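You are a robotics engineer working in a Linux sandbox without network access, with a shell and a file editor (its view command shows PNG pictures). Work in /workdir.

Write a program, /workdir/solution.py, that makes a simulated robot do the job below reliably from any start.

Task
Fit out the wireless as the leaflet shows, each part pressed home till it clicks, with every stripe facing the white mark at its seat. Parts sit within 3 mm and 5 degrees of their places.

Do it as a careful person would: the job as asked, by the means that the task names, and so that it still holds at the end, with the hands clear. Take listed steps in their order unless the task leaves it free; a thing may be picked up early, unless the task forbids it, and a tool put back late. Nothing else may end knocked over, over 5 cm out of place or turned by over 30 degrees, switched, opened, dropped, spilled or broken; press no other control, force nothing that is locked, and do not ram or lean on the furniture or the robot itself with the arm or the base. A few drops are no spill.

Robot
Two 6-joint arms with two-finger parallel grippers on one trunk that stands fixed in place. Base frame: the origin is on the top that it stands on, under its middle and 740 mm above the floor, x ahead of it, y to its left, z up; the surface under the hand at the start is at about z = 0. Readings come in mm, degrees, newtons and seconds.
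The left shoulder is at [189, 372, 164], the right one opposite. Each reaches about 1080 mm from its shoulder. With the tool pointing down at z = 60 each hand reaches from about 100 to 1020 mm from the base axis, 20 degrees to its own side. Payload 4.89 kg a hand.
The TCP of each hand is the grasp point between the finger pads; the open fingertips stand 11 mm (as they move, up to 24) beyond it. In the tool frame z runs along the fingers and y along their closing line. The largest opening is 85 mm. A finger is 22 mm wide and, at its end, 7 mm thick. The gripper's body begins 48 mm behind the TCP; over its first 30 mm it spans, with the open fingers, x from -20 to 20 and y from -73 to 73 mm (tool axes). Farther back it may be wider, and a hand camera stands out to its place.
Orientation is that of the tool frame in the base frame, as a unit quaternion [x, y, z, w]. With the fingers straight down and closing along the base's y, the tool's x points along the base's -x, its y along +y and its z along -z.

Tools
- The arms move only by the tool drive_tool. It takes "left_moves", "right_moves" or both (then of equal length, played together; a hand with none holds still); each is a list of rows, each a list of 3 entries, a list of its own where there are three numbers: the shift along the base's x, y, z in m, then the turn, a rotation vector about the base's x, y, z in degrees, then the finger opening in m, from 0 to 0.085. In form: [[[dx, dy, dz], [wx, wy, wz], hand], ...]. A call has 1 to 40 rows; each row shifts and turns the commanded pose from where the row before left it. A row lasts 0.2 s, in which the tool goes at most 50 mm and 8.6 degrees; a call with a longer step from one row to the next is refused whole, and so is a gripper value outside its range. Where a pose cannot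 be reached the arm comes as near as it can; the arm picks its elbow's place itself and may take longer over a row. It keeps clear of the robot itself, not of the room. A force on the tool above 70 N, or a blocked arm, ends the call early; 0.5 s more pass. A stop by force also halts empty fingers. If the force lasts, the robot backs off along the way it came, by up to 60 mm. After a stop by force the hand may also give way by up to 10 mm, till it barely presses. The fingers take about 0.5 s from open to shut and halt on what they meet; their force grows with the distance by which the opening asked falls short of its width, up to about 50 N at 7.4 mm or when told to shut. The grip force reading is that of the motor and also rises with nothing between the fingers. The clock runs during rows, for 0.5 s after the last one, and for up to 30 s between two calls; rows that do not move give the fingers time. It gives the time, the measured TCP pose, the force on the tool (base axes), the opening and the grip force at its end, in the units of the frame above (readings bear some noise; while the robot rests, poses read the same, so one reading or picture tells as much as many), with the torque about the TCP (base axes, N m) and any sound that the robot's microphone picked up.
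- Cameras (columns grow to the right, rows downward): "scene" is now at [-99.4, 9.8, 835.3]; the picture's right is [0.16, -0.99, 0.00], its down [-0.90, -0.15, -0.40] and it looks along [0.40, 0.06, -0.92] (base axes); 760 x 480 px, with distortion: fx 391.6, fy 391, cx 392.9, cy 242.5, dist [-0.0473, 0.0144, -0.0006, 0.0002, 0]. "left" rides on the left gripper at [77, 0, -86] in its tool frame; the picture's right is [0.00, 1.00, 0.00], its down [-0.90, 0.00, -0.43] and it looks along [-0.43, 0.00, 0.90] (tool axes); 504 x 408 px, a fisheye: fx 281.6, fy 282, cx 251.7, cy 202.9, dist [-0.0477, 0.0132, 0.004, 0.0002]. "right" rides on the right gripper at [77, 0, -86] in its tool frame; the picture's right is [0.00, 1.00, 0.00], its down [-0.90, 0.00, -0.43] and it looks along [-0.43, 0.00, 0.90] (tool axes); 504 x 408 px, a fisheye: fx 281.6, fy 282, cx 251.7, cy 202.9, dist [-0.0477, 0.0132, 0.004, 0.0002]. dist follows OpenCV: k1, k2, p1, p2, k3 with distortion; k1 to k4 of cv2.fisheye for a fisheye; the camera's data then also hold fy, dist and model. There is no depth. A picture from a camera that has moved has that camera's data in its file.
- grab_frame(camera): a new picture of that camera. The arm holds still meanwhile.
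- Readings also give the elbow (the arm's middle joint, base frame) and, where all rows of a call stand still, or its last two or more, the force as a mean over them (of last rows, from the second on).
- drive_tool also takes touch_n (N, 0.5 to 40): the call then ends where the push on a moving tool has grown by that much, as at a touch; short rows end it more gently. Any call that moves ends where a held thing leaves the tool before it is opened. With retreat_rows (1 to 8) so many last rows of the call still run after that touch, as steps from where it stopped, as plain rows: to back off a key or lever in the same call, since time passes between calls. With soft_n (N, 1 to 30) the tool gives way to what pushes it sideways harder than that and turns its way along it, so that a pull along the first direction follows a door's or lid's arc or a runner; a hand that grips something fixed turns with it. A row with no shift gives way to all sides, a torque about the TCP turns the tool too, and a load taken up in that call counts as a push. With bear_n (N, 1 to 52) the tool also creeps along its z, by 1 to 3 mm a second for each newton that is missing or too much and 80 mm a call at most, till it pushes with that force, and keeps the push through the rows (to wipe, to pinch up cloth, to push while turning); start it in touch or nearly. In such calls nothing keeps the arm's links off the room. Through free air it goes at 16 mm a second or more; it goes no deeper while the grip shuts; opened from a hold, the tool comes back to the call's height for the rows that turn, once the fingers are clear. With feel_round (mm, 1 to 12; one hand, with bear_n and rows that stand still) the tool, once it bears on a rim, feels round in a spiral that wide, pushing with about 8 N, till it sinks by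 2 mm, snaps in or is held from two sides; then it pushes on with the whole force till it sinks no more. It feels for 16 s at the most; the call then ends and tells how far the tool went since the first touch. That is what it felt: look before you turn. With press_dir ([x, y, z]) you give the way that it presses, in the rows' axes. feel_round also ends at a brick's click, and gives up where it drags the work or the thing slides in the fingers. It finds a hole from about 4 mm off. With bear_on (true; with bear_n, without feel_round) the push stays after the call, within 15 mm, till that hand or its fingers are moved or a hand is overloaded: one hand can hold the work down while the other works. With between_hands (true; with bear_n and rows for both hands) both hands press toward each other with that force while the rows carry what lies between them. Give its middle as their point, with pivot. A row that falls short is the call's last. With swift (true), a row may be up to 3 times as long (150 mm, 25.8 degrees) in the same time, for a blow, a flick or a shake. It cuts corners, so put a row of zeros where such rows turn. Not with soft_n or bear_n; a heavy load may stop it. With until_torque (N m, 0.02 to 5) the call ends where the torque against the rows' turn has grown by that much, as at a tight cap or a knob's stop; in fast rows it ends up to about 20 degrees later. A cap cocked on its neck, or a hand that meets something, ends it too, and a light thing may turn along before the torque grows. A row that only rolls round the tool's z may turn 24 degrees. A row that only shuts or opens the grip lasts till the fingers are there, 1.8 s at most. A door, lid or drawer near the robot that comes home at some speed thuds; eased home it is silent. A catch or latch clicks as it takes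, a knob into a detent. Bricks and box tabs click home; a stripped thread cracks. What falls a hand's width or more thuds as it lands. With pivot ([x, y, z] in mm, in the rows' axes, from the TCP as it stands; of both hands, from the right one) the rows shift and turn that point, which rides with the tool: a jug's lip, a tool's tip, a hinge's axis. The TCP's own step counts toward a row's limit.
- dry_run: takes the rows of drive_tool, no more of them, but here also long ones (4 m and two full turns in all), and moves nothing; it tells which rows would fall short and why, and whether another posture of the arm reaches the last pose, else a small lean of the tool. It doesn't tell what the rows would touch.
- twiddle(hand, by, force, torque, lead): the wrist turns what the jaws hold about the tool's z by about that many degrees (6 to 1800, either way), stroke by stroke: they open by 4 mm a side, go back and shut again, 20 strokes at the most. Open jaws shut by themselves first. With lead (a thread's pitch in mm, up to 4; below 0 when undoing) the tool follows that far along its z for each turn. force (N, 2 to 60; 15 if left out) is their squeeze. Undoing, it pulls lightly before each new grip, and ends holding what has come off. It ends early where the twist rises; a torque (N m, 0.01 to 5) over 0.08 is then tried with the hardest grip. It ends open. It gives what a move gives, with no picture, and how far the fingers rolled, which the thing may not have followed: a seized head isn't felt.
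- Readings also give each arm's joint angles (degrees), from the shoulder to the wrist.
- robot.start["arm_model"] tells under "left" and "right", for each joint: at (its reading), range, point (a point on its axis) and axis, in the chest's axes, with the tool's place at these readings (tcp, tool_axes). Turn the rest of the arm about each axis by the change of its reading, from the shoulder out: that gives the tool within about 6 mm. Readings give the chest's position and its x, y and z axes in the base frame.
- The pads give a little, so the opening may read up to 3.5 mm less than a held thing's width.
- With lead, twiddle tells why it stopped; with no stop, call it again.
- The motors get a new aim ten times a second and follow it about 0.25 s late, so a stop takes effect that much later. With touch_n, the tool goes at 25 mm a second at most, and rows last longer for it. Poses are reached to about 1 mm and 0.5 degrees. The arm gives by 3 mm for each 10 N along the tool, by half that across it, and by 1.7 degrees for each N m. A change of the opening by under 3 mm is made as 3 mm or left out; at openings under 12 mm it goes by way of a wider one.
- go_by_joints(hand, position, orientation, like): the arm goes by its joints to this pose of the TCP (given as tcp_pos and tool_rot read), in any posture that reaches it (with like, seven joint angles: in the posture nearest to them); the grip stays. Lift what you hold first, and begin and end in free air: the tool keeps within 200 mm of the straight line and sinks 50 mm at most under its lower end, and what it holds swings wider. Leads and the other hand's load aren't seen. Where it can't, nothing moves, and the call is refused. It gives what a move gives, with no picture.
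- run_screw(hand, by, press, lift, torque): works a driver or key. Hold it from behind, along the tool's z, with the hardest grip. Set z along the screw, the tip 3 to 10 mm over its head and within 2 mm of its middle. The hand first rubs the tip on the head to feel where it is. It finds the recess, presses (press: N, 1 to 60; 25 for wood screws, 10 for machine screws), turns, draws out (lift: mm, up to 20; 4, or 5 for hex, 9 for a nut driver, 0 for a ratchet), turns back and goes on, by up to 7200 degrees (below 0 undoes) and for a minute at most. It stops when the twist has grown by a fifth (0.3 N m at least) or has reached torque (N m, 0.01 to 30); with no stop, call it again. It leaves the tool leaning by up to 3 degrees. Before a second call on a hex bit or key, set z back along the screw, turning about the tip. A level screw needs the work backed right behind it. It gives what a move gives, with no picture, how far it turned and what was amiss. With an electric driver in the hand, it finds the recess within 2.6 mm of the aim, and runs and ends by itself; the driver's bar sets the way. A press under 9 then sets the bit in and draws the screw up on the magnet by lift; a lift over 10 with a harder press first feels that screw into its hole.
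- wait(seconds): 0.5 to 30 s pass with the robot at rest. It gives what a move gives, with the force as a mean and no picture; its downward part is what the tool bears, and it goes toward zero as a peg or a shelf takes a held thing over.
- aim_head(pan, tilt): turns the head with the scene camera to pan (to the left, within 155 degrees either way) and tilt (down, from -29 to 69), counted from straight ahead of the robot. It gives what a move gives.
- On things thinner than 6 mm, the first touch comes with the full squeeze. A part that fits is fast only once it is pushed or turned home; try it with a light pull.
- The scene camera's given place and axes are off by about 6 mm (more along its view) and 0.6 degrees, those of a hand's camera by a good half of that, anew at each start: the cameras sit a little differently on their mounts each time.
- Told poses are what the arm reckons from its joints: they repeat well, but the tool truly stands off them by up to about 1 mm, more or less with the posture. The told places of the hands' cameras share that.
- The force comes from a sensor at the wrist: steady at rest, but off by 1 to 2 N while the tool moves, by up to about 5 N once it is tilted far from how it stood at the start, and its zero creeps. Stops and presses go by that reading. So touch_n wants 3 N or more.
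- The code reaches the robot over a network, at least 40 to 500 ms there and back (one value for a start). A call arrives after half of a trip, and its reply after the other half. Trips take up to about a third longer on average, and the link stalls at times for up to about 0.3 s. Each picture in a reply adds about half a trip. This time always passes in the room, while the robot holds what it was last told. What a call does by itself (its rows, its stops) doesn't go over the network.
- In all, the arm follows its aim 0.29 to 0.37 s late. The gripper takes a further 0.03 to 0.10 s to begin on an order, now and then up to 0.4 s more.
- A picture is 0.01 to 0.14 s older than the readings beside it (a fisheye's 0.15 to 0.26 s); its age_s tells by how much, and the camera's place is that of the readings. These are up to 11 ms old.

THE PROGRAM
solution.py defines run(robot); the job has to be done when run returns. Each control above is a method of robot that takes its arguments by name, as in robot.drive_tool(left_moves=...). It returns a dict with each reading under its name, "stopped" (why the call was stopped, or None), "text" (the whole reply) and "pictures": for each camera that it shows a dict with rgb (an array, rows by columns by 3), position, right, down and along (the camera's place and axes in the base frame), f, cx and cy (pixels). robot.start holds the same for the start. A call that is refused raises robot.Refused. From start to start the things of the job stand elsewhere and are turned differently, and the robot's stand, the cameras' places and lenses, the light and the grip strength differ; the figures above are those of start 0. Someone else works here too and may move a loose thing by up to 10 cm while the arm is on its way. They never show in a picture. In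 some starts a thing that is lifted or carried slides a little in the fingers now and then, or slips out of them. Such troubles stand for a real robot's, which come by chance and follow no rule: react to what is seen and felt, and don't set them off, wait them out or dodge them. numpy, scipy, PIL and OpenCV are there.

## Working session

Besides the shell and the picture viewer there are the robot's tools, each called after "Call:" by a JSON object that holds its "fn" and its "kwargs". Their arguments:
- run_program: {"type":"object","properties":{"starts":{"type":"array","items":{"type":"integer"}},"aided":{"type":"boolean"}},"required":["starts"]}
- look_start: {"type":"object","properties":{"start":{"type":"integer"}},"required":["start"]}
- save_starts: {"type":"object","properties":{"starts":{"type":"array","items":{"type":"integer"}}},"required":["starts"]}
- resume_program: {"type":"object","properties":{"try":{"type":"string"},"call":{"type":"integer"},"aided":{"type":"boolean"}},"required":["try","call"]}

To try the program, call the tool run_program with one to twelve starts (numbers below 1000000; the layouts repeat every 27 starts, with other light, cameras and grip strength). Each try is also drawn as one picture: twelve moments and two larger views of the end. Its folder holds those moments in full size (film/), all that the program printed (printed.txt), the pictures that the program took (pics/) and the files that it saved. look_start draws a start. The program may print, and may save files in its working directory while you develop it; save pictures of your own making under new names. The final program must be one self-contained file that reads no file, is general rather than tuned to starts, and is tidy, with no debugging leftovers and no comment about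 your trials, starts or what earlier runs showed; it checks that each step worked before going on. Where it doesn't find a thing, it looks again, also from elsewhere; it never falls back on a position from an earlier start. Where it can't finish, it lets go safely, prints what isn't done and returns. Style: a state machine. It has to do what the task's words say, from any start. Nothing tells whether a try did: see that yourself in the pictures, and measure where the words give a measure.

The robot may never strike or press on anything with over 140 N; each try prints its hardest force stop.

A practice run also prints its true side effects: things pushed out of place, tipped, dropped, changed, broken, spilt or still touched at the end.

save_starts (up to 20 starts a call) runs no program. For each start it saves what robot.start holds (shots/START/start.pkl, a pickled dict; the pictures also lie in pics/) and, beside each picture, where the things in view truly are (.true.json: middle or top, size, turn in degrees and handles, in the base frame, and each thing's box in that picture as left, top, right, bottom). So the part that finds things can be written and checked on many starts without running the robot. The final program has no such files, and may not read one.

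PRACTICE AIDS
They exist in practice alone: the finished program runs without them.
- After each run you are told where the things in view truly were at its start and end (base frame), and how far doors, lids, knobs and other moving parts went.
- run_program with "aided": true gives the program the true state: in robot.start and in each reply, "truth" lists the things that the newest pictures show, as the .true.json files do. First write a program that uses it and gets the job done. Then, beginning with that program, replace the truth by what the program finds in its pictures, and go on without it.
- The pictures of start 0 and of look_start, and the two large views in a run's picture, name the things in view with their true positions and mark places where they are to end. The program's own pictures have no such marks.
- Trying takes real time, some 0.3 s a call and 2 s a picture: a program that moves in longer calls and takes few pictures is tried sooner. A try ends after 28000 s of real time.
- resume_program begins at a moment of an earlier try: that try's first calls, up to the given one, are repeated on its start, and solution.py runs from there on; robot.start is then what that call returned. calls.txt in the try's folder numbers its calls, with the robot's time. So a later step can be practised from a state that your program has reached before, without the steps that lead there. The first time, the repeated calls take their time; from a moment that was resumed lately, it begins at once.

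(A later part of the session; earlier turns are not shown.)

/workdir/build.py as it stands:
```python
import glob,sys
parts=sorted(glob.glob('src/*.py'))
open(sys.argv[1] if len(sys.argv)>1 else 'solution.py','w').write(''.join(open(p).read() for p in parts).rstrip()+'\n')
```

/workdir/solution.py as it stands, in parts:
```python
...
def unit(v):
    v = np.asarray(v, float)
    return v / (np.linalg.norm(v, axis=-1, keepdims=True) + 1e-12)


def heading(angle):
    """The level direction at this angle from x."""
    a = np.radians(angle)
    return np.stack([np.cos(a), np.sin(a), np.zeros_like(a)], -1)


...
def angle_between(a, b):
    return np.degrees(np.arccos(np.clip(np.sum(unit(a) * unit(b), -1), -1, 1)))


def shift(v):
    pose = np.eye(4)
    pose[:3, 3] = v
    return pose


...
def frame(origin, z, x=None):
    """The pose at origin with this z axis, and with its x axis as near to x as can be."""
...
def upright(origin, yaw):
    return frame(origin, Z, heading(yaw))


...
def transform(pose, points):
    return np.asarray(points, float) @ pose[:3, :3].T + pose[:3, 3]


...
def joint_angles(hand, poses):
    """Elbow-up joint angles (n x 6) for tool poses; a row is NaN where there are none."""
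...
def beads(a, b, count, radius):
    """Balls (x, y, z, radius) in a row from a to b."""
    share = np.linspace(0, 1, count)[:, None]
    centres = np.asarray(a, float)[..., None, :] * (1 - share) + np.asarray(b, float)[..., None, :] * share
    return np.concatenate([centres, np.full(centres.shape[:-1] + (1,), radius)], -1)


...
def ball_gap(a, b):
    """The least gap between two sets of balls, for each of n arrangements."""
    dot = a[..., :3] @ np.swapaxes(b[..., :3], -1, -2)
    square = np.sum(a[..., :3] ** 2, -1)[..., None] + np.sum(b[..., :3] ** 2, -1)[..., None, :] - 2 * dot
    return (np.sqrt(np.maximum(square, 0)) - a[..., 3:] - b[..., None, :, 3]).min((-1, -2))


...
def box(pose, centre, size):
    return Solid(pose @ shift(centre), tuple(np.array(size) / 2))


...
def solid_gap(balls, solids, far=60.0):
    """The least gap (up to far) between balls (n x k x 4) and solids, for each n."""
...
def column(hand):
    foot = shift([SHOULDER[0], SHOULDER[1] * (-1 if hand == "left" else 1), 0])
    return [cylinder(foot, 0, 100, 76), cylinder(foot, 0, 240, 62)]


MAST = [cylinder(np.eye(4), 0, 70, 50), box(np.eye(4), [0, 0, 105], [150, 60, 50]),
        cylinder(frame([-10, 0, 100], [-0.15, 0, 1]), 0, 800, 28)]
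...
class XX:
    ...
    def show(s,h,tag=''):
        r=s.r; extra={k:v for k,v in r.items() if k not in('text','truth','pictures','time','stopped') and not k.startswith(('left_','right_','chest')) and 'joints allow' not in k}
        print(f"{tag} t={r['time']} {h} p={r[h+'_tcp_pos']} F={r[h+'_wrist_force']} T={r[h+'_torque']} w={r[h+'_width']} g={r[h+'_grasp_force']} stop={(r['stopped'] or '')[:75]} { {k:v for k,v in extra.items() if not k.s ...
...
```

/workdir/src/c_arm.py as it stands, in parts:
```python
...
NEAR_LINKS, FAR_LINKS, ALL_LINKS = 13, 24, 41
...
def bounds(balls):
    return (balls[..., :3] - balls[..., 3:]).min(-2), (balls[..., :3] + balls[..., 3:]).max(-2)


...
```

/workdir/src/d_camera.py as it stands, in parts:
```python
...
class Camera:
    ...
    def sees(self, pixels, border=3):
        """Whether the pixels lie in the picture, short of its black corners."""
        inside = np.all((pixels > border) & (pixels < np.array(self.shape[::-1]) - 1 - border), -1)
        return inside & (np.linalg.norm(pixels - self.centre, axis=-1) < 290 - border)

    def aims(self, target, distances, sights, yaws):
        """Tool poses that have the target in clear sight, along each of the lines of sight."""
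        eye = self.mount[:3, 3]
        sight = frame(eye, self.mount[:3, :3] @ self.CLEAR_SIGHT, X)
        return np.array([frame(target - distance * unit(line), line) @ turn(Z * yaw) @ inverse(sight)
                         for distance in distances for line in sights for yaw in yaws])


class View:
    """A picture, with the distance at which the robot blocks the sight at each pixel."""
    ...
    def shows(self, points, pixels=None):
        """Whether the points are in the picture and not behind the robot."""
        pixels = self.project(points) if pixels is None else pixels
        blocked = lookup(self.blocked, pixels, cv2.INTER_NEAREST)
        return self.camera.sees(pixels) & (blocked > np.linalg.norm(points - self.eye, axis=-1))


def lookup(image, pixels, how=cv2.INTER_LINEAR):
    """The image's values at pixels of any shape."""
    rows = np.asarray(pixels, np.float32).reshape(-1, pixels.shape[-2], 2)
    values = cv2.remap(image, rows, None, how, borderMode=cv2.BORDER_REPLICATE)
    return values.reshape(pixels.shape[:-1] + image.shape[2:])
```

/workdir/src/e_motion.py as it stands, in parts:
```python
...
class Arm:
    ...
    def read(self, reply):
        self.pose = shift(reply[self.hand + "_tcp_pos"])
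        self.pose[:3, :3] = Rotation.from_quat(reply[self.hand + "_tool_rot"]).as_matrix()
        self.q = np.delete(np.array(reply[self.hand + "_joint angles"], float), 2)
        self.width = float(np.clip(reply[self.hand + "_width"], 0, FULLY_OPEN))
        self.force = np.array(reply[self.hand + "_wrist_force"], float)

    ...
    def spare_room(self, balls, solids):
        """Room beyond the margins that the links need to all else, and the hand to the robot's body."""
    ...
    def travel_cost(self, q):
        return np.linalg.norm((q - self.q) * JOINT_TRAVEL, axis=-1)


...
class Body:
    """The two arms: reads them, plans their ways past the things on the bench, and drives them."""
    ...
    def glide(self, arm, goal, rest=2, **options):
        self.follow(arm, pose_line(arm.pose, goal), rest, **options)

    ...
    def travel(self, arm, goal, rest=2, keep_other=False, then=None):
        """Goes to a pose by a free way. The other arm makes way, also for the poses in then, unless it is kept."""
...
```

```bash
cd /workdir && cat > dev/collect1.py <<'EOF'

import pickle, time
def down(origin, yaw):
    return frame(origin, -Z, -heading(yaw))

class Bench:
    def __init__(self):
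        self.right, self.left, self.back = -540.0, 540.0, 680.0
        self.extra=[box(np.eye(4), [670,0,135],[400,3000,270])]
    def solids(self):
        I=np.eye(4)
        return [box(I,[0,0,-500],[4000,4000,1000]),box(I,[0,self.right-500,0],[4000,1000,4000]),box(I,[0,self.left+500,0],[4000,1000,4000]),box(I,[self.back+500,0,0],[1000,4000,4000])]+self.extra

CELLS = np.stack(np.meshgrid(np.arange(0, 661, 30.0), np.arange(-780, 781, 30.0), [20.0]), -1).reshape(-1, 3)

def sight_quality(eye, points):
    return np.clip((55 - angle_between(eye - points, Z)) / 20, 0, 1)

def expected_sight(arm, pose, links, points, fingers):
    camera = pose @ arm.camera.mount
    offset = points - camera[:3, 3]
    pixels = arm.camera.pixels(offset @ camera[:3, :3])
    centres = links[:, :3] - camera[:3, 3]
    along = unit(offset) @ centres.T
    hidden = (along > 0) & (np.sum(centres ** 2, 1) - along ** 2 < links[:, 3] ** 2)
    return arm.camera.sees(pixels) & (lookup(fingers, pixels, cv2.INTER_NEAREST) > 200) & ~hidden.any(1)

def run(robot):
    bench=Bench(); body=Body(robot,bench); log=[]; truth={}
    t0=time.process_time()
    def pic(arm,tag):
        r=robot.grab_frame(camera=arm.hand); p=r['pictures'][arm.hand]
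        balls=np.concatenate([e.balls()[0] for e in body.arms])
        for t in r.get('truth') or []:
            k=(t['name'],round(t['centre'][0]/15) if t['name'] in('screening can','fluted knob') else 0, round(t['centre'][1]/15) if t['name'] in('screening can','fluted knob') else 0); truth[k]=t
        log.append(dict(hand=arm.hand,tag=tag,picture=p,balls=balls.astype(np.float32),tool=arm.pose.copy()))
        return View(arm.camera,p,balls)
    def save(): pickle.dump(dict(views=log,truth=list(truth.values())),open('log.pkl','wb'))
    for arm in body.arms:
        low,high=bounds(arm.balls()[0])
        bench.right,bench.left,bench.back=min(bench.right,low[1]-16),max(bench.left,high[1]+16),max(bench.back,high[0]+16)
    need=np.where(np.abs(CELLS[:,1])<660,2.0,0.7)
    for arm in body.arms:
        body.glide(arm,shift(Z*(370-arm.pose[2,3]))@arm.pose)
        v=pic(arm,'survey'); need-=np.minimum(need,v.shows(CELLS)*sight_quality(v.eye,CELLS))
        arm.fingers=v.blocked
    options=[]
    for arm,sign in zip(body.arms,(1,-1)):
        poses=np.array([down([x,sign*y,370],yaw) for x in (160,250,340,430) for y in range(-40,700,90) for yaw in (-135,-90,-45,0,45,90,135)])
        q=joint_angles(arm.hand,poses); ok=~np.isnan(q[:,0]); poses,q=poses[ok],q[ok]
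        balls=arm.balls(q); ok=(arm.spare_room(balls,bench.solids())>5)&(solid_gap(balls[:,ALL_LINKS:],bench.solids())>25)
        fingers=np.where(arm.fingers<150,0,5000).astype(np.uint16)
        for pose,qq,b in zip(poses[ok],q[ok],balls[ok]):
            links=np.concatenate([b[:ALL_LINKS]]+[beads([60,s*420,30],[60,s*420,190],3,70) for s in(-1,1)])
            options.append((arm,pose,qq,expected_sight(arm,pose,links,CELLS,fingers)*sight_quality(transform(pose,arm.camera.mount[:3,3]),CELLS)))
    print('options',len(options),time.process_time()-t0)
    for n in range(10):
        gains=[np.minimum(o[3],need).sum()/(1+o[0].travel_cost(o[2])/2500) for o in options]
        i=int(np.argmax(gains)); arm,pose,_,_=options.pop(i)
        if gains[i]<25: break
        try: body.travel(arm,pose)
        except Trouble as e: print(e); continue
        v=pic(arm,'survey'); need-=np.minimum(need,v.shows(CELLS)*sight_quality(v.eye,CELLS))
    print('survey',n,'left',need.sum().round(),time.process_time()-t0); save()
    T=list(truth.values())
    get=lambda n:[t for t in T if n in t['name']]
    case=get('wireless case')[0]; lf=get('leaflet')[0]
    L=upright([*lf['centre'][:2],0],lf['yaw'])
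    bench.extra=[box(upright([*case['centre'][:2],0],case['yaw']),[0,0,33],[320,190,66]),
        box(L,[0,50,135],[420,100,270]),box(L,[0,0,80],[420,200,160]),box(np.eye(4),[300,0,25],[700,2000,50])]
    for c in get('coffer'): bench.right=c['centre'][1]-190; bench.left=max(bench.left,c['centre'][1]+1150)
    def choose(arm,poses,target,extra=0):
        q=joint_angles(arm.hand,poses); ok=~np.isnan(q[:,0]); q=np.nan_to_num(q)
        balls=arm.balls(q); ok&=(arm.spare_room(balls,bench.solids())>5)&(solid_gap(balls[:,ALL_LINKS:],bench.solids())>25)
        eyes=(poses@arm.camera.mount)[:,:3,3]
        line=beads(np.broadcast_to(target+Z*20,eyes.shape),eyes*.7+.3*target,6,25)
        ok&=(ball_gap(line,balls[:,:ALL_LINKS])>0)&(solid_gap(line,column('left')+column('right')+MAST)>0)
        cost=np.where(ok,arm.travel_cost(q)+extra,np.inf); i=np.argmin(cost); return cost[i],poses[i]
    for arm in body.arms:
        target=np.array([*case['centre'][:2],60.]); yaws=np.arange(0,360,20)
        poses=arm.camera.aims(target,[250],[-Z],yaws); q=joint_angles(arm.hand,poses)
        for want in (0,-120,120):
            c,pose=choose(arm,poses,target,np.nan_to_num(np.abs(q[:,5]-want))*30)
            try:
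                if np.isfinite(c): body.travel(arm,pose,rest=3); pic(arm,'case')
            except Trouble as e: print(e)
    save()
    parts=[t for t in T if any(k in t['name'] for k in(' valve','coil','screening','knob','dial')) and 'rack' not in t['name']]
    print('parts',len(parts))
    for t in sorted(parts,key=lambda t:t['centre'][1]):
        target=np.array(t['centre'],float); best=[]
        sights=[-Z]+[-Z+0.45*heading(a) for a in range(0,360,60)]
        for arm in body.arms:
            poses=arm.camera.aims(target,[230],sights,np.arange(0,360,45))
            c,pose=choose(arm,poses,target,np.repeat([0]+[300]*6,8)+(1000 if (arm.hand=='left')!=(target[1]>0) else 0)); best.append((c,arm.hand,arm,pose))
        c,_,arm,pose=min(best,key=lambda b:b[:2])
        try:
            if np.isfinite(c): body.travel(arm,pose); pic(arm,'close '+t['name'])
            else: print('no view of',t['name'],t['centre'])
        except Trouble as e: print(e,t['name'])
    save(); print('cpu',time.process_time()-t0)
EOF
cat > dev/mock.py <<'EOF'
"""kinematic stand-in for the robot (no pictures)"""
import pickle,json,numpy as np
from scipy.spatial.transform import Rotation as Rot
class Mock:
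    class Refused(Exception): pass
    def __init__(s,S,start,truth=None):
        s.S=S; s.start=pickle.load(open(f'/workdir/shots/{start}/start.pkl','rb')); s.r=dict(s.start); s.t=0; s.truth=truth or json.load(open(f'/workdir/shots/{start}/pics/000_scene.true.json'))['things']
        s.pose={}; s.mount={}; s.calls=0
        for h in('left','right'):
            P=np.eye(4); P[:3,3]=s.start[h+'_tcp_pos']; P[:3,:3]=Rot.from_quat(s.start[h+'_tool_rot']).as_matrix(); s.pose[h]=P
            s.mount[h]=np.linalg.inv(P)@S['picture_pose'](s.start['pictures'][h])
    def drive_tool(s,left_moves=None,right_moves=None,**k):
        s.r=dict(s.r); s.r['stopped']=None; s.calls+=1
        for h,rows in(('left',left_moves),('right',right_moves)):
            if not rows: continue
            assert len(rows)<=40
            P=s.pose[h]
            for d,w,o in rows:
                assert np.linalg.norm(d)<=.05 and (np.linalg.norm(w)<=8.6 or np.linalg.norm(w)<=24 and np.linalg.norm(d)<1e-6),(d,w)
                P=P.copy(); P[:3,3]+=np.array(d)*1000; P[:3,:3]=Rot.from_rotvec(w,degrees=True).as_matrix()@P[:3,:3]; s.t+=.2
            s.t+=.8; s.pose[h]=P; q=s.S['joint_angles'](h,P)[0]; assert not np.isnan(q[0])
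            s.r[h+'_tcp_pos']=P[:3,3]; s.r[h+'_tool_rot']=Rot.from_matrix(P[:3,:3]).as_quat(); s.r[h+'_joint angles']=np.insert(q,2,0); s.r[h+'_width']=o*1000
        s.r['time']=s.t
        return s.r
    def grab_frame(s,camera):
        C=s.pose[camera]@s.mount[camera]; p=dict(s.start['pictures'][camera]); p.update(position=C[:3,3],right=C[:3,0],down=C[:3,1],along=C[:3,2]); s.t+=1
        return dict(pictures={camera:p},truth=s.truth)
EOF
python3 build.py && cat dev/collect1.py >> solution.py && mkdir -p /tmp/t && cd /tmp/t && cat > t.py <<'EOF'
import sys; sys.path.insert(0,'/workdir/dev')
from mock import Mock
S={}; exec(open('/workdir/solution.py').read(),S)
for st in map(int,sys.argv[1:]):
    m=Mock(S,st)
    try: S['run'](m)
    except IndexError as e: print('idx',e)
    print(st,'time',m.t,m.calls)
EOF
python3 t.py 0 1 14 6
```

```text
options 324 0.4566301810000001
survey 9 left 46.0 0.781584481
parts 12
cpu 3.688776321
0 time 152.2000000000002 33
options 204 0.2991351289999997
survey 7 left 115.0 0.48586956800000003
parts 12
cpu 3.0510241750000002
1 time 163.39999999999978 32
options 324 0.3911723399999998
survey 7 left 96.0 0.6029184330000001
parts 12
cpu 2.2451495800000005
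14 time 153.80000000000007 30
options 324 0.3840222079999993
survey 8 left 101.0 0.596841285
parts 12
cpu 3.2453250970000003
6 time 155.60000000000014 32
```

```bash
cd /workdir && sed -i "s/tool=arm.pose.copy()))/tool=arm.pose.copy(),truth=r.get('truth')))/" dev/collect1.py && python3 build.py && cat dev/collect1.py >> solution.py
```

```text
(no output)
```

Call:
{"fn": "run_program", "kwargs": {"starts": [0,1,2,3,4,5,6,7,8], "aided": true}}

```text
start 0: the program ran to its end; ended at 125 s after 62 calls; force stops 0; side effects: none; picture: runs/011_start0/film.png
truly, at the start (base frame, mm): wireless case middle [336.0, 135.0, 33.0], turned -90.0 degrees; red valve middle [195.0, 508.0, 15.0], turned 22.0 degrees; gold valve middle [320.0, 346.0, 15.0], turned 13.0 degrees; grey valve middle [267.0, 610.0, 21.0], turned 56.0 degrees; clear valve middle [426.0, -360.0, 19.0], turned 66.0 degrees; blue valve middle [149.0, 164.0, 17.0], turned -154.0 degrees; green coil middle [401.0, 453.0, 15.0], turned 109.0 degrees; screening can middle [171.0, 269.0, 22.0], turned 114.0 degrees; orange coil middle [391.0, -251.0, 15.0], turned -88.0 degrees; screening can middle [417.0, -163.0, 22.0], turned 108.0 degrees; fluted knob middle [157.0, 353.0, 9.0], turned -176.0 degrees; fluted knob middle [139.0, -44.0, 9.0], turned 81.0 degrees; tuning dial middle [118.0, -276.0, 11.0], turned 154.0 degrees; wireless leaflet middle [606.0, 204.0, 133.0], turned -97.0 degrees; stall preserve middle [491.0, 1026.0, 53.0], turned -91.0 degrees; short valve rack middle [266.0, -165.0, 11.0], turned -90.0 degrees
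truly, at the end (base frame, mm): wireless case middle [336.0, 135.0, 33.0], turned -90.0 degrees; red valve middle [195.0, 508.0, 15.0], turned 22.0 degrees; gold valve middle [320.0, 346.0, 15.0], turned 13.0 degrees; grey valve middle [267.0, 610.0, 21.0], turned 56.0 degrees; clear valve middle [426.0, -360.0, 19.0], turned 66.0 degrees; blue valve middle [149.0, 164.0, 17.0], turned -154.0 degrees; green coil middle [401.0, 453.0, 15.0], turned 109.0 degrees; screening can middle [171.0, 269.0, 22.0], turned 114.0 degrees; orange coil middle [391.0, -251.0, 15.0], turned -88.0 degrees; screening can middle [417.0, -163.0, 22.0], turned 108.0 degrees; fluted knob middle [157.0, 353.0, 9.0], turned -176.0 degrees; fluted knob middle [139.0, -44.0, 9.0], turned 81.0 degrees; tuning dial middle [118.0, -276.0, 11.0], turned 154.0 degrees; long valve rack middle [266.0, 450.0, 11.0], turned -90.0 degrees; short valve rack middle [266.0, -165.0, 11.0], turned -90.0 degrees
truly, parts that move: coffer lid turns from 0 (shut) to 100 (open) degrees: -0 at the start, -0 to -0 on the way, -0 at the end
options 324 0.412804092
survey 9 left 46.0 0.821746562
parts 12
cpu 2.984215214

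start 1: the program ran to its end; ended at 141 s after 59 calls; force stops 0; side effects: none; picture: runs/011_start1/film.png
truly, at the start (base frame, mm): wireless case middle [297.0, -67.0, 33.0], turned -28.0 degrees; red valve middle [152.0, 254.0, 15.0], turned -33.0 degrees; gold valve middle [253.0, 173.0, 15.0], turned -10.0 degrees; grey valve middle [425.0, 308.0, 18.0], turned 108.0 degrees; clear valve middle [292.0, -509.0, 19.0], turned -67.0 degrees; blue valve middle [324.0, -448.0, 17.0], turned 23.0 degrees; green coil middle [469.0, 252.0, 16.0], turned 26.0 degrees; screening can middle [330.0, 196.0, 22.0], turned 152.0 degrees; orange coil middle [390.0, -350.0, 15.0], turned 48.0 degrees; screening can middle [399.0, -280.0, 22.0], turned 152.0 degrees; fluted knob middle [286.0, 371.0, 9.0], turned -68.0 degrees; fluted knob middle [443.0, -473.0, 9.0], turned -3.0 degrees; tuning dial middle [532.0, -309.0, 11.0], turned -52.0 degrees; wireless leaflet middle [622.0, -36.0, 133.0], turned -88.0 degrees; coffer lid middle [645.0, -525.0, 59.0], turned to -0.0 degrees (shut 0.0, open 100.0); spares coffer middle [646.0, -525.0, 28.0], turned -84.0 degrees
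truly, at the end (base frame, mm): wireless case middle [297.0, -67.0, 33.0], turned -28.0 degrees; red valve middle [152.0, 254.0, 15.0], turned -33.0 degrees; gold valve middle [253.0, 173.0, 15.0], turned -10.0 degrees; grey valve middle [425.0, 308.0, 18.0], turned 108.0 degrees; clear valve middle [292.0, -509.0, 19.0], turned -67.0 degrees; blue valve middle [324.0, -448.0, 17.0], turned 23.0 degrees; green coil middle [469.0, 252.0, 16.0], turned 26.0 degrees; screening can middle [330.0, 196.0, 22.0], turned 152.0 degrees; orange coil middle [390.0, -350.0, 15.0], turned 48.0 degrees; screening can middle [399.0, -280.0, 22.0], turned 152.0 degrees; fluted knob middle [286.0, 371.0, 9.0], turned -68.0 degrees; fluted knob middle [443.0, -473.0, 9.0], turned -3.0 degrees; tuning dial middle [532.0, -309.0, 11.0], turned -52.0 degrees; long valve rack middle [208.0, 226.0, 11.0], turned -90.0 degrees; short valve rack middle [227.0, -404.0, 11.0], turned -54.0 degrees; coffer lid middle [645.0, -525.0, 59.0], turned to -0.0 degrees (shut 0.0, open 100.0)
truly, parts that move: coffer lid turns from 0 (shut) to 100 (open) degrees: -0 at the start, -0 to -0 on the way, -0 at the end
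options 204 0.302607956
survey 7 left 112.0 0.618554046
parts 12
cpu 3.0505047679999997

start 2: the program ran to its end; ended at 139 s after 57 calls; force stops 0; side effects: none; picture: runs/011_start2/film.png
truly, at the start (base frame, mm): wireless case middle [361.0, 107.0, 33.0], turned -93.0 degrees; red valve middle [204.0, 486.0, 15.0], turned -123.0 degrees; gold valve middle [182.0, 300.0, 15.0], turned -38.0 degrees; grey valve middle [246.0, 637.0, 18.0], turned 129.0 degrees; clear valve middle [192.0, -124.0, 19.0], turned -13.0 degrees; blue valve middle [179.0, -34.0, 17.0], turned -98.0 degrees; green coil middle [408.0, 362.0, 15.0], turned -44.0 degrees; screening can middle [468.0, 540.0, 22.0], turned 44.0 degrees; orange coil middle [391.0, -149.0, 15.0], turned 2.0 degrees; screening can middle [268.0, -343.0, 22.0], turned 158.0 degrees; fluted knob middle [372.0, 451.0, 9.0], turned -107.0 degrees; fluted knob middle [479.0, -185.0, 9.0], turned 137.0 degrees; tuning dial middle [158.0, -256.0, 11.0], turned 16.0 degrees; wireless leaflet middle [590.0, 98.0, 133.0], turned -92.0 degrees; long valve rack middle [275.0, 501.0, 11.0], turned -90.0 degrees; short valve rack middle [266.0, -165.0, 11.0], turned -90.0 degrees
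truly, at the end (base frame, mm): wireless case middle [361.0, 107.0, 33.0], turned -93.0 degrees; red valve middle [204.0, 486.0, 15.0], turned -123.0 degrees; gold valve middle [182.0, 300.0, 15.0], turned -38.0 degrees; grey valve middle [246.0, 637.0, 18.0], turned 129.0 degrees; clear valve middle [192.0, -124.0, 19.0], turned -13.0 degrees; blue valve middle [179.0, -34.0, 17.0], turned -98.0 degrees; green coil middle [408.0, 362.0, 15.0], turned -44.0 degrees; screening can middle [468.0, 540.0, 22.0], turned 44.0 degrees; orange coil middle [391.0, -149.0, 15.0], turned 2.0 degrees; screening can middle [268.0, -343.0, 22.0], turned 158.0 degrees; fluted knob middle [372.0, 451.0, 9.0], turned -107.0 degrees; tuning dial middle [158.0, -256.0, 11.0], turned 16.0 degrees; long valve rack middle [275.0, 501.0, 11.0], turned -90.0 degrees; short valve rack middle [266.0, -165.0, 11.0], turned -90.0 degrees; wireless leaflet middle [590.0, 98.0, 133.0], turned -92.0 degrees
truly, parts that move: coffer lid turns from 0 (shut) to 100 (open) degrees: -0 at the start, -0 to -0 on the way, -0 at the end
options 232 0.363306751
survey 7 left 93.0 0.6776926600000001
parts 12
cpu 2.5086885320000003

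start 3: the program ran to its end; ended at 150 s after 62 calls; force stops 0; side effects: none; picture: runs/011_start3/film.png
truly, at the start (base frame, mm): wireless case middle [352.0, -151.0, 33.0], turned -92.0 degrees; red valve middle [365.0, 79.0, 15.0], turned -130.0 degrees; gold valve middle [383.0, 245.0, 15.0], turned 73.0 degrees; grey valve middle [169.0, -7.0, 18.0], turned 125.0 degrees; clear valve middle [322.0, -546.0, 19.0], turned -4.0 degrees; blue valve middle [499.0, -221.0, 17.0], turned 22.0 degrees; green coil middle [166.0, 87.0, 15.0], turned -173.0 degrees; screening can middle [149.0, 240.0, 22.0], turned -102.0 degrees; orange coil middle [137.0, -277.0, 15.0], turned -20.0 degrees; screening can middle [187.0, -629.0, 22.0], turned -105.0 degrees; fluted knob middle [101.0, 55.0, 9.0], turned -12.0 degrees; fluted knob middle [398.0, -351.0, 9.0], turned 82.0 degrees; tuning dial middle [365.0, -448.0, 11.0], turned 122.0 degrees; wireless leaflet middle [625.0, -165.0, 133.0], turned -90.0 degrees; coffer lid middle [646.0, -625.0, 59.0], turned to -0.0 degrees (shut 0.0, open 100.0); spares coffer middle [646.0, -625.0, 28.0], turned -84.0 degrees
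truly, at the end (base frame, mm): wireless case middle [352.0, -151.0, 33.0], turned -92.0 degrees; red valve middle [365.0, 79.0, 15.0], turned -130.0 degrees; gold valve middle [383.0, 245.0, 15.0], turned 73.0 degrees; grey valve middle [169.0, -7.0, 18.0], turned 125.0 degrees; clear valve middle [322.0, -546.0, 19.0], turned -4.0 degrees; blue valve middle [499.0, -221.0, 17.0], turned 22.0 degrees; green coil middle [166.0, 87.0, 15.0], turned -173.0 degrees; screening can middle [149.0, 240.0, 22.0], turned -102.0 degrees; orange coil middle [137.0, -277.0, 15.0], turned -20.0 degrees; screening can middle [187.0, -629.0, 22.0], turned -105.0 degrees; fluted knob middle [101.0, 55.0, 9.0], turned -12.0 degrees; fluted knob middle [398.0, -351.0, 9.0], turned 82.0 degrees; tuning dial middle [365.0, -448.0, 11.0], turned 122.0 degrees; long valve rack middle [266.0, 150.0, 11.0], turned -90.0 degrees; wireless leaflet middle [625.0, -165.0, 133.0], turned -90.0 degrees
truly, parts that move: coffer lid turns from 0 (shut) to 100 (open) degrees: -0 at the start, -0 to -0 on the way, -0 at the end
options 294 0.3940034390000001
survey 8 left 77.0 0.754640925
parts 12
cpu 4.135935695

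start 4: the program ran to its end; ended at 109 s after 56 calls; force stops 0; side effects: none; picture: runs/011_start4/film.png
truly, at the start (base frame, mm): wireless case middle [308.0, 97.0, 33.0], turned 9.0 degrees; red valve middle [271.0, 273.0, 15.0], turned 46.0 degrees; gold valve middle [491.0, 320.0, 15.0], turned 134.0 degrees; grey valve middle [193.0, 604.0, 18.0], turned 141.0 degrees; clear valve middle [335.0, -294.0, 19.0], turned -97.0 degrees; blue valve middle [96.0, -171.0, 17.0], turned -158.0 degrees; green coil middle [334.0, 447.0, 15.0], turned -29.0 degrees; screening can middle [413.0, 334.0, 22.0], turned 143.0 degrees; orange coil middle [428.0, -350.0, 15.0], turned -14.0 degrees; screening can middle [407.0, -73.0, 22.0], turned 4.0 degrees; fluted knob middle [462.0, 420.0, 9.0], turned 31.0 degrees; fluted knob middle [417.0, -133.0, 9.0], turned -143.0 degrees; tuning dial middle [429.0, -214.0, 11.0], turned 68.0 degrees; wireless leaflet middle [626.0, 116.0, 133.0], turned -91.0 degrees; long valve rack middle [232.0, 472.0, 11.0], turned -98.0 degrees; short valve rack middle [143.0, -139.0, 11.0], turned -94.0 degrees
truly, at the end (base frame, mm): wireless case middle [308.0, 97.0, 33.0], turned 9.0 degrees; red valve middle [271.0, 273.0, 15.0], turned 46.0 degrees; gold valve middle [491.0, 320.0, 15.0], turned 134.0 degrees; grey valve middle [193.0, 604.0, 18.0], turned 141.0 degrees; clear valve middle [335.0, -294.0, 19.0], turned -97.0 degrees; blue valve middle [96.0, -171.0, 17.0], turned -158.0 degrees; green coil middle [334.0, 447.0, 15.0], turned -29.0 degrees; screening can middle [413.0, 334.0, 22.0], turned 143.0 degrees; orange coil middle [428.0, -350.0, 15.0], turned -14.0 degrees; screening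 can middle [407.0, -73.0, 22.0], turned 4.0 degrees; fluted knob middle [462.0, 420.0, 9.0], turned 31.0 degrees; fluted knob middle [417.0, -133.0, 9.0], turned -143.0 degrees; tuning dial middle [429.0, -214.0, 11.0], turned 68.0 degrees; long valve rack middle [232.0, 472.0, 11.0], turned -98.0 degrees; short valve rack middle [143.0, -139.0, 11.0], turned -94.0 degrees; wireless leaflet middle [626.0, 116.0, 133.0], turned -91.0 degrees
truly, parts that move: coffer lid turns from 0 (shut) to 100 (open) degrees: -0 at the start, -0 to -0 on the way, -0 at the end
options 298 0.47577160600000007
survey 7 left 93.0 0.7640443050000001
parts 12
cpu 2.8386896509999997

start 5: the program ran to its end; ended at 151 s after 60 calls; force stops 0; side effects: none; picture: runs/011_start5/film.png
truly, at the start (base frame, mm): wireless case middle [253.0, 50.0, 33.0], turned 15.0 degrees; red valve middle [335.0, 261.0, 15.0], turned 72.0 degrees; gold valve middle [281.0, 183.0, 15.0], turned -77.0 degrees; grey valve middle [329.0, 468.0, 18.0], turned -47.0 degrees; clear valve middle [441.0, -178.0, 19.0], turned 9.0 degrees; blue valve middle [367.0, -142.0, 17.0], turned -4.0 degrees; green coil middle [431.0, 354.0, 16.0], turned 21.0 degrees; screening can middle [142.0, 531.0, 22.0], turned 52.0 degrees; orange coil middle [198.0, -411.0, 15.0], turned 96.0 degrees; screening can middle [301.0, -194.0, 22.0], turned 89.0 degrees; fluted knob middle [93.0, 255.0, 9.0], turned -173.0 degrees; fluted knob middle [456.0, -381.0, 9.0], turned -22.0 degrees; tuning dial middle [363.0, -307.0, 11.0], turned -105.0 degrees; coffer lid middle [595.0, -425.0, 59.0], turned to -0.0 degrees (shut 0.0, open 100.0); spares coffer middle [596.0, -425.0, 28.0], turned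 -84.0 degrees; wireless leaflet middle [582.0, 9.0, 133.0], turned -90.0 degrees
truly, at the end (base frame, mm): wireless case middle [253.0, 50.0, 33.0], turned 15.0 degrees; red valve middle [335.0, 261.0, 15.0], turned 72.0 degrees; gold valve middle [281.0, 183.0, 15.0], turned -77.0 degrees; grey valve middle [329.0, 468.0, 18.0], turned -47.0 degrees; clear valve middle [441.0, -178.0, 19.0], turned 9.0 degrees; blue valve middle [367.0, -142.0, 17.0], turned -4.0 degrees; green coil middle [431.0, 354.0, 16.0], turned 21.0 degrees; screening can middle [142.0, 531.0, 22.0], turned 52.0 degrees; orange coil middle [198.0, -411.0, 15.0], turned 96.0 degrees; screening can middle [301.0, -194.0, 22.0], turned 89.0 degrees; fluted knob middle [93.0, 255.0, 9.0], turned -173.0 degrees; fluted knob middle [456.0, -381.0, 9.0], turned -22.0 degrees; tuning dial middle [363.0, -307.0, 11.0], turned -105.0 degrees; long valve rack middle [216.0, 350.0, 11.0], turned -90.0 degrees; short valve rack middle [216.0, -265.0, 11.0], turned -90.0 degrees; wireless leaflet middle [582.0, 9.0, 133.0], turned -90.0 degrees
truly, parts that move: coffer lid turns from 0 (shut) to 100 (open) degrees: -0 at the start, -0 to -0 on the way, -0 at the end
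options 256 0.4114643800000001
survey 7 left 94.0 0.7169788790000001
parts 12
cpu 3.762486975

start 6: the program ran to its end; ended at 159 s after 61 calls; force stops 0; side effects: none; picture: runs/011_start6/film.png
truly, at the start (base frame, mm): wireless case middle [344.0, -186.0, 33.0], turned -91.0 degrees; red valve middle [170.0, 336.0, 15.0], turned 67.0 degrees; gold valve middle [390.0, 234.0, 15.0], turned -77.0 degrees; grey valve middle [162.0, 262.0, 18.0], turned 161.0 degrees; clear valve middle [500.0, -406.0, 19.0], turned 169.0 degrees; blue valve middle [323.0, -486.0, 17.0], turned 179.0 degrees; green coil middle [336.0, 92.0, 15.0], turned 37.0 degrees; screening can middle [141.0, 167.0, 22.0], turned 76.0 degrees; orange coil middle [619.0, -480.0, 15.0], turned 82.0 degrees; screening can middle [340.0, -410.0, 22.0], turned 58.0 degrees; fluted knob middle [143.0, 22.0, 9.0], turned -122.0 degrees; fluted knob middle [174.0, -341.0, 9.0], turned 120.0 degrees; tuning dial middle [409.0, -519.0, 11.0], turned 33.0 degrees; wireless leaflet middle [629.0, -85.0, 133.0], turned -90.0 degrees; long valve rack middle [234.0, 183.0, 11.0], turned -80.0 degrees
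truly, at the end (base frame, mm): wireless case middle [344.0, -186.0, 33.0], turned -91.0 degrees; red valve middle [170.0, 336.0, 15.0], turned 67.0 degrees; gold valve middle [390.0, 234.0, 15.0], turned -77.0 degrees; grey valve middle [162.0, 262.0, 18.0], turned 161.0 degrees; clear valve middle [500.0, -406.0, 19.0], turned 169.0 degrees; blue valve middle [323.0, -486.0, 17.0], turned 179.0 degrees; green coil middle [336.0, 92.0, 15.0], turned 37.0 degrees; screening can middle [141.0, 167.0, 22.0], turned 76.0 degrees; orange coil middle [619.0, -480.0, 15.0], turned 82.0 degrees; screening can middle [340.0, -410.0, 22.0], turned 58.0 degrees; fluted knob middle [143.0, 22.0, 9.0], turned -122.0 degrees; fluted knob middle [174.0, -341.0, 9.0], turned 120.0 degrees; tuning dial middle [409.0, -519.0, 11.0], turned 33.0 degrees; long valve rack middle [234.0, 183.0, 11.0], turned -80.0 degrees; short valve rack middle [266.0, -465.0, 11.0], turned -90.0 degrees
truly, parts that move: coffer lid turns from 0 (shut) to 100 (open) degrees: -0 at the start, -0 to -0 on the way, -0 at the end
options 324 0.396402869
survey 8 left 96.0 0.7245987190000001
parts 12
cpu 3.540651074

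start 7: the program ran to its end; ended at 128 s after 59 calls; force stops 0; side effects: none; picture: runs/011_start7/film.png
truly, at the start (base frame, mm): wireless case middle [273.0, -178.0, 33.0], turned 91.0 degrees; red valve middle [385.0, 130.0, 15.0], turned -50.0 degrees; gold valve middle [208.0, 119.0, 15.0], turned 163.0 degrees; grey valve middle [173.0, 261.0, 18.0], turned -146.0 degrees; clear valve middle [536.0, -577.0, 19.0], turned -161.0 degrees; blue valve middle [482.0, -149.0, 17.0], turned 79.0 degrees; green coil middle [273.0, 311.0, 15.0], turned 49.0 degrees; screening can middle [403.0, 38.0, 22.0], turned 18.0 degrees; orange coil middle [482.0, -304.0, 15.0], turned 115.0 degrees; screening can middle [387.0, -466.0, 22.0], turned -68.0 degrees; fluted knob middle [431.0, 179.0, 9.0], turned 17.0 degrees; fluted knob middle [186.0, -572.0, 9.0], turned 123.0 degrees; tuning dial middle [295.0, -614.0, 11.0], turned 87.0 degrees; short valve rack middle [266.0, -465.0, 11.0], turned -90.0 degrees; coffer lid middle [646.0, -625.0, 59.0], turned to -0.0 degrees (shut 0.0, open 100.0); wireless leaflet middle [625.0, -165.0, 133.0], turned -90.0 degrees
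truly, at the end (base frame, mm): wireless case middle [273.0, -178.0, 33.0], turned 91.0 degrees; red valve middle [385.0, 130.0, 15.0], turned -50.0 degrees; gold valve middle [208.0, 119.0, 15.0], turned 163.0 degrees; grey valve middle [173.0, 261.0, 18.0], turned -146.0 degrees; clear valve middle [536.0, -577.0, 19.0], turned -161.0 degrees; blue valve middle [482.0, -149.0, 17.0], turned 79.0 degrees; green coil middle [273.0, 311.0, 15.0], turned 49.0 degrees; screening can middle [403.0, 38.0, 22.0], turned 18.0 degrees; orange coil middle [482.0, -304.0, 15.0], turned 115.0 degrees; screening can middle [387.0, -466.0, 22.0], turned -68.0 degrees; fluted knob middle [431.0, 179.0, 9.0], turned 17.0 degrees; fluted knob middle [186.0, -572.0, 9.0], turned 123.0 degrees; long valve rack middle [266.0, 150.0, 11.0], turned -90.0 degrees; wireless leaflet middle [625.0, -165.0, 133.0], turned -90.0 degrees; short valve rack middle [266.0, -465.0, 11.0], turned -90.0 degrees
truly, parts that move: coffer lid turns from 0 (shut) to 100 (open) degrees: -0 at the start, -0 to -0 on the way, -0 at the end
options 251 0.389127082
survey 7 left 90.0 0.69961751
parts 12
cpu 3.5843878649999996

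start 8: the program ran to its end; ended at 158 s after 59 calls; force stops 0; side effects: none; picture: runs/011_start8/film.png
truly, at the start (base frame, mm): wireless case middle [336.0, 35.0, 33.0], turned -90.0 degrees; red valve middle [352.0, 317.0, 15.0], turned 122.0 degrees; gold valve middle [350.0, 453.0, 15.0], turned 161.0 degrees; grey valve middle [174.0, 135.0, 18.0], turned -131.0 degrees; clear valve middle [424.0, -392.0, 19.0], turned -169.0 degrees; blue valve middle [159.0, -84.0, 17.0], turned 142.0 degrees; green coil middle [484.0, 233.0, 15.0], turned 169.0 degrees; screening can middle [60.0, 253.0, 22.0], turned 147.0 degrees; orange coil middle [448.0, -187.0, 15.0], turned -24.0 degrees; screening can middle [488.0, -91.0, 22.0], turned 4.0 degrees; fluted knob middle [340.0, 254.0, 9.0], turned 117.0 degrees; fluted knob middle [456.0, -276.0, 9.0], turned 72.0 degrees; tuning dial middle [110.0, -243.0, 11.0], turned 129.0 degrees; wireless leaflet middle [625.0, 35.0, 133.0], turned -90.0 degrees; long valve rack middle [266.0, 350.0, 11.0], turned -90.0 degrees; coffer lid middle [645.0, -425.0, 59.0], turned to -0.0 degrees (shut 0.0, open 100.0)
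truly, at the end (base frame, mm): wireless case middle [336.0, 35.0, 33.0], turned -90.0 degrees; red valve middle [352.0, 317.0, 15.0], turned 122.0 degrees; gold valve middle [350.0, 453.0, 15.0], turned 161.0 degrees; grey valve middle [174.0, 135.0, 18.0], turned -131.0 degrees; clear valve middle [424.0, -392.0, 19.0], turned -169.0 degrees; blue valve middle [159.0, -84.0, 17.0], turned 142.0 degrees; green coil middle [484.0, 233.0, 15.0], turned 169.0 degrees; screening can middle [60.0, 253.0, 22.0], turned 147.0 degrees; orange coil middle [448.0, -187.0, 15.0], turned -24.0 degrees; screening can middle [488.0, -91.0, 22.0], turned 4.0 degrees; fluted knob middle [340.0, 254.0, 9.0], turned 117.0 degrees; fluted knob middle [456.0, -276.0, 9.0], turned 72.0 degrees; tuning dial middle [110.0, -243.0, 11.0], turned 129.0 degrees; long valve rack middle [266.0, 350.0, 11.0], turned -90.0 degrees; wireless leaflet middle [625.0, 35.0, 133.0], turned -90.0 degrees
truly, parts that move: coffer lid turns from 0 (shut) to 100 (open) degrees: -0 at the start, -0 to -0 on the way, -0 at the end
options 204 0.3023078039999999
survey 7 left 118.0 0.643966285
parts 12
cpu 3.135880808
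```

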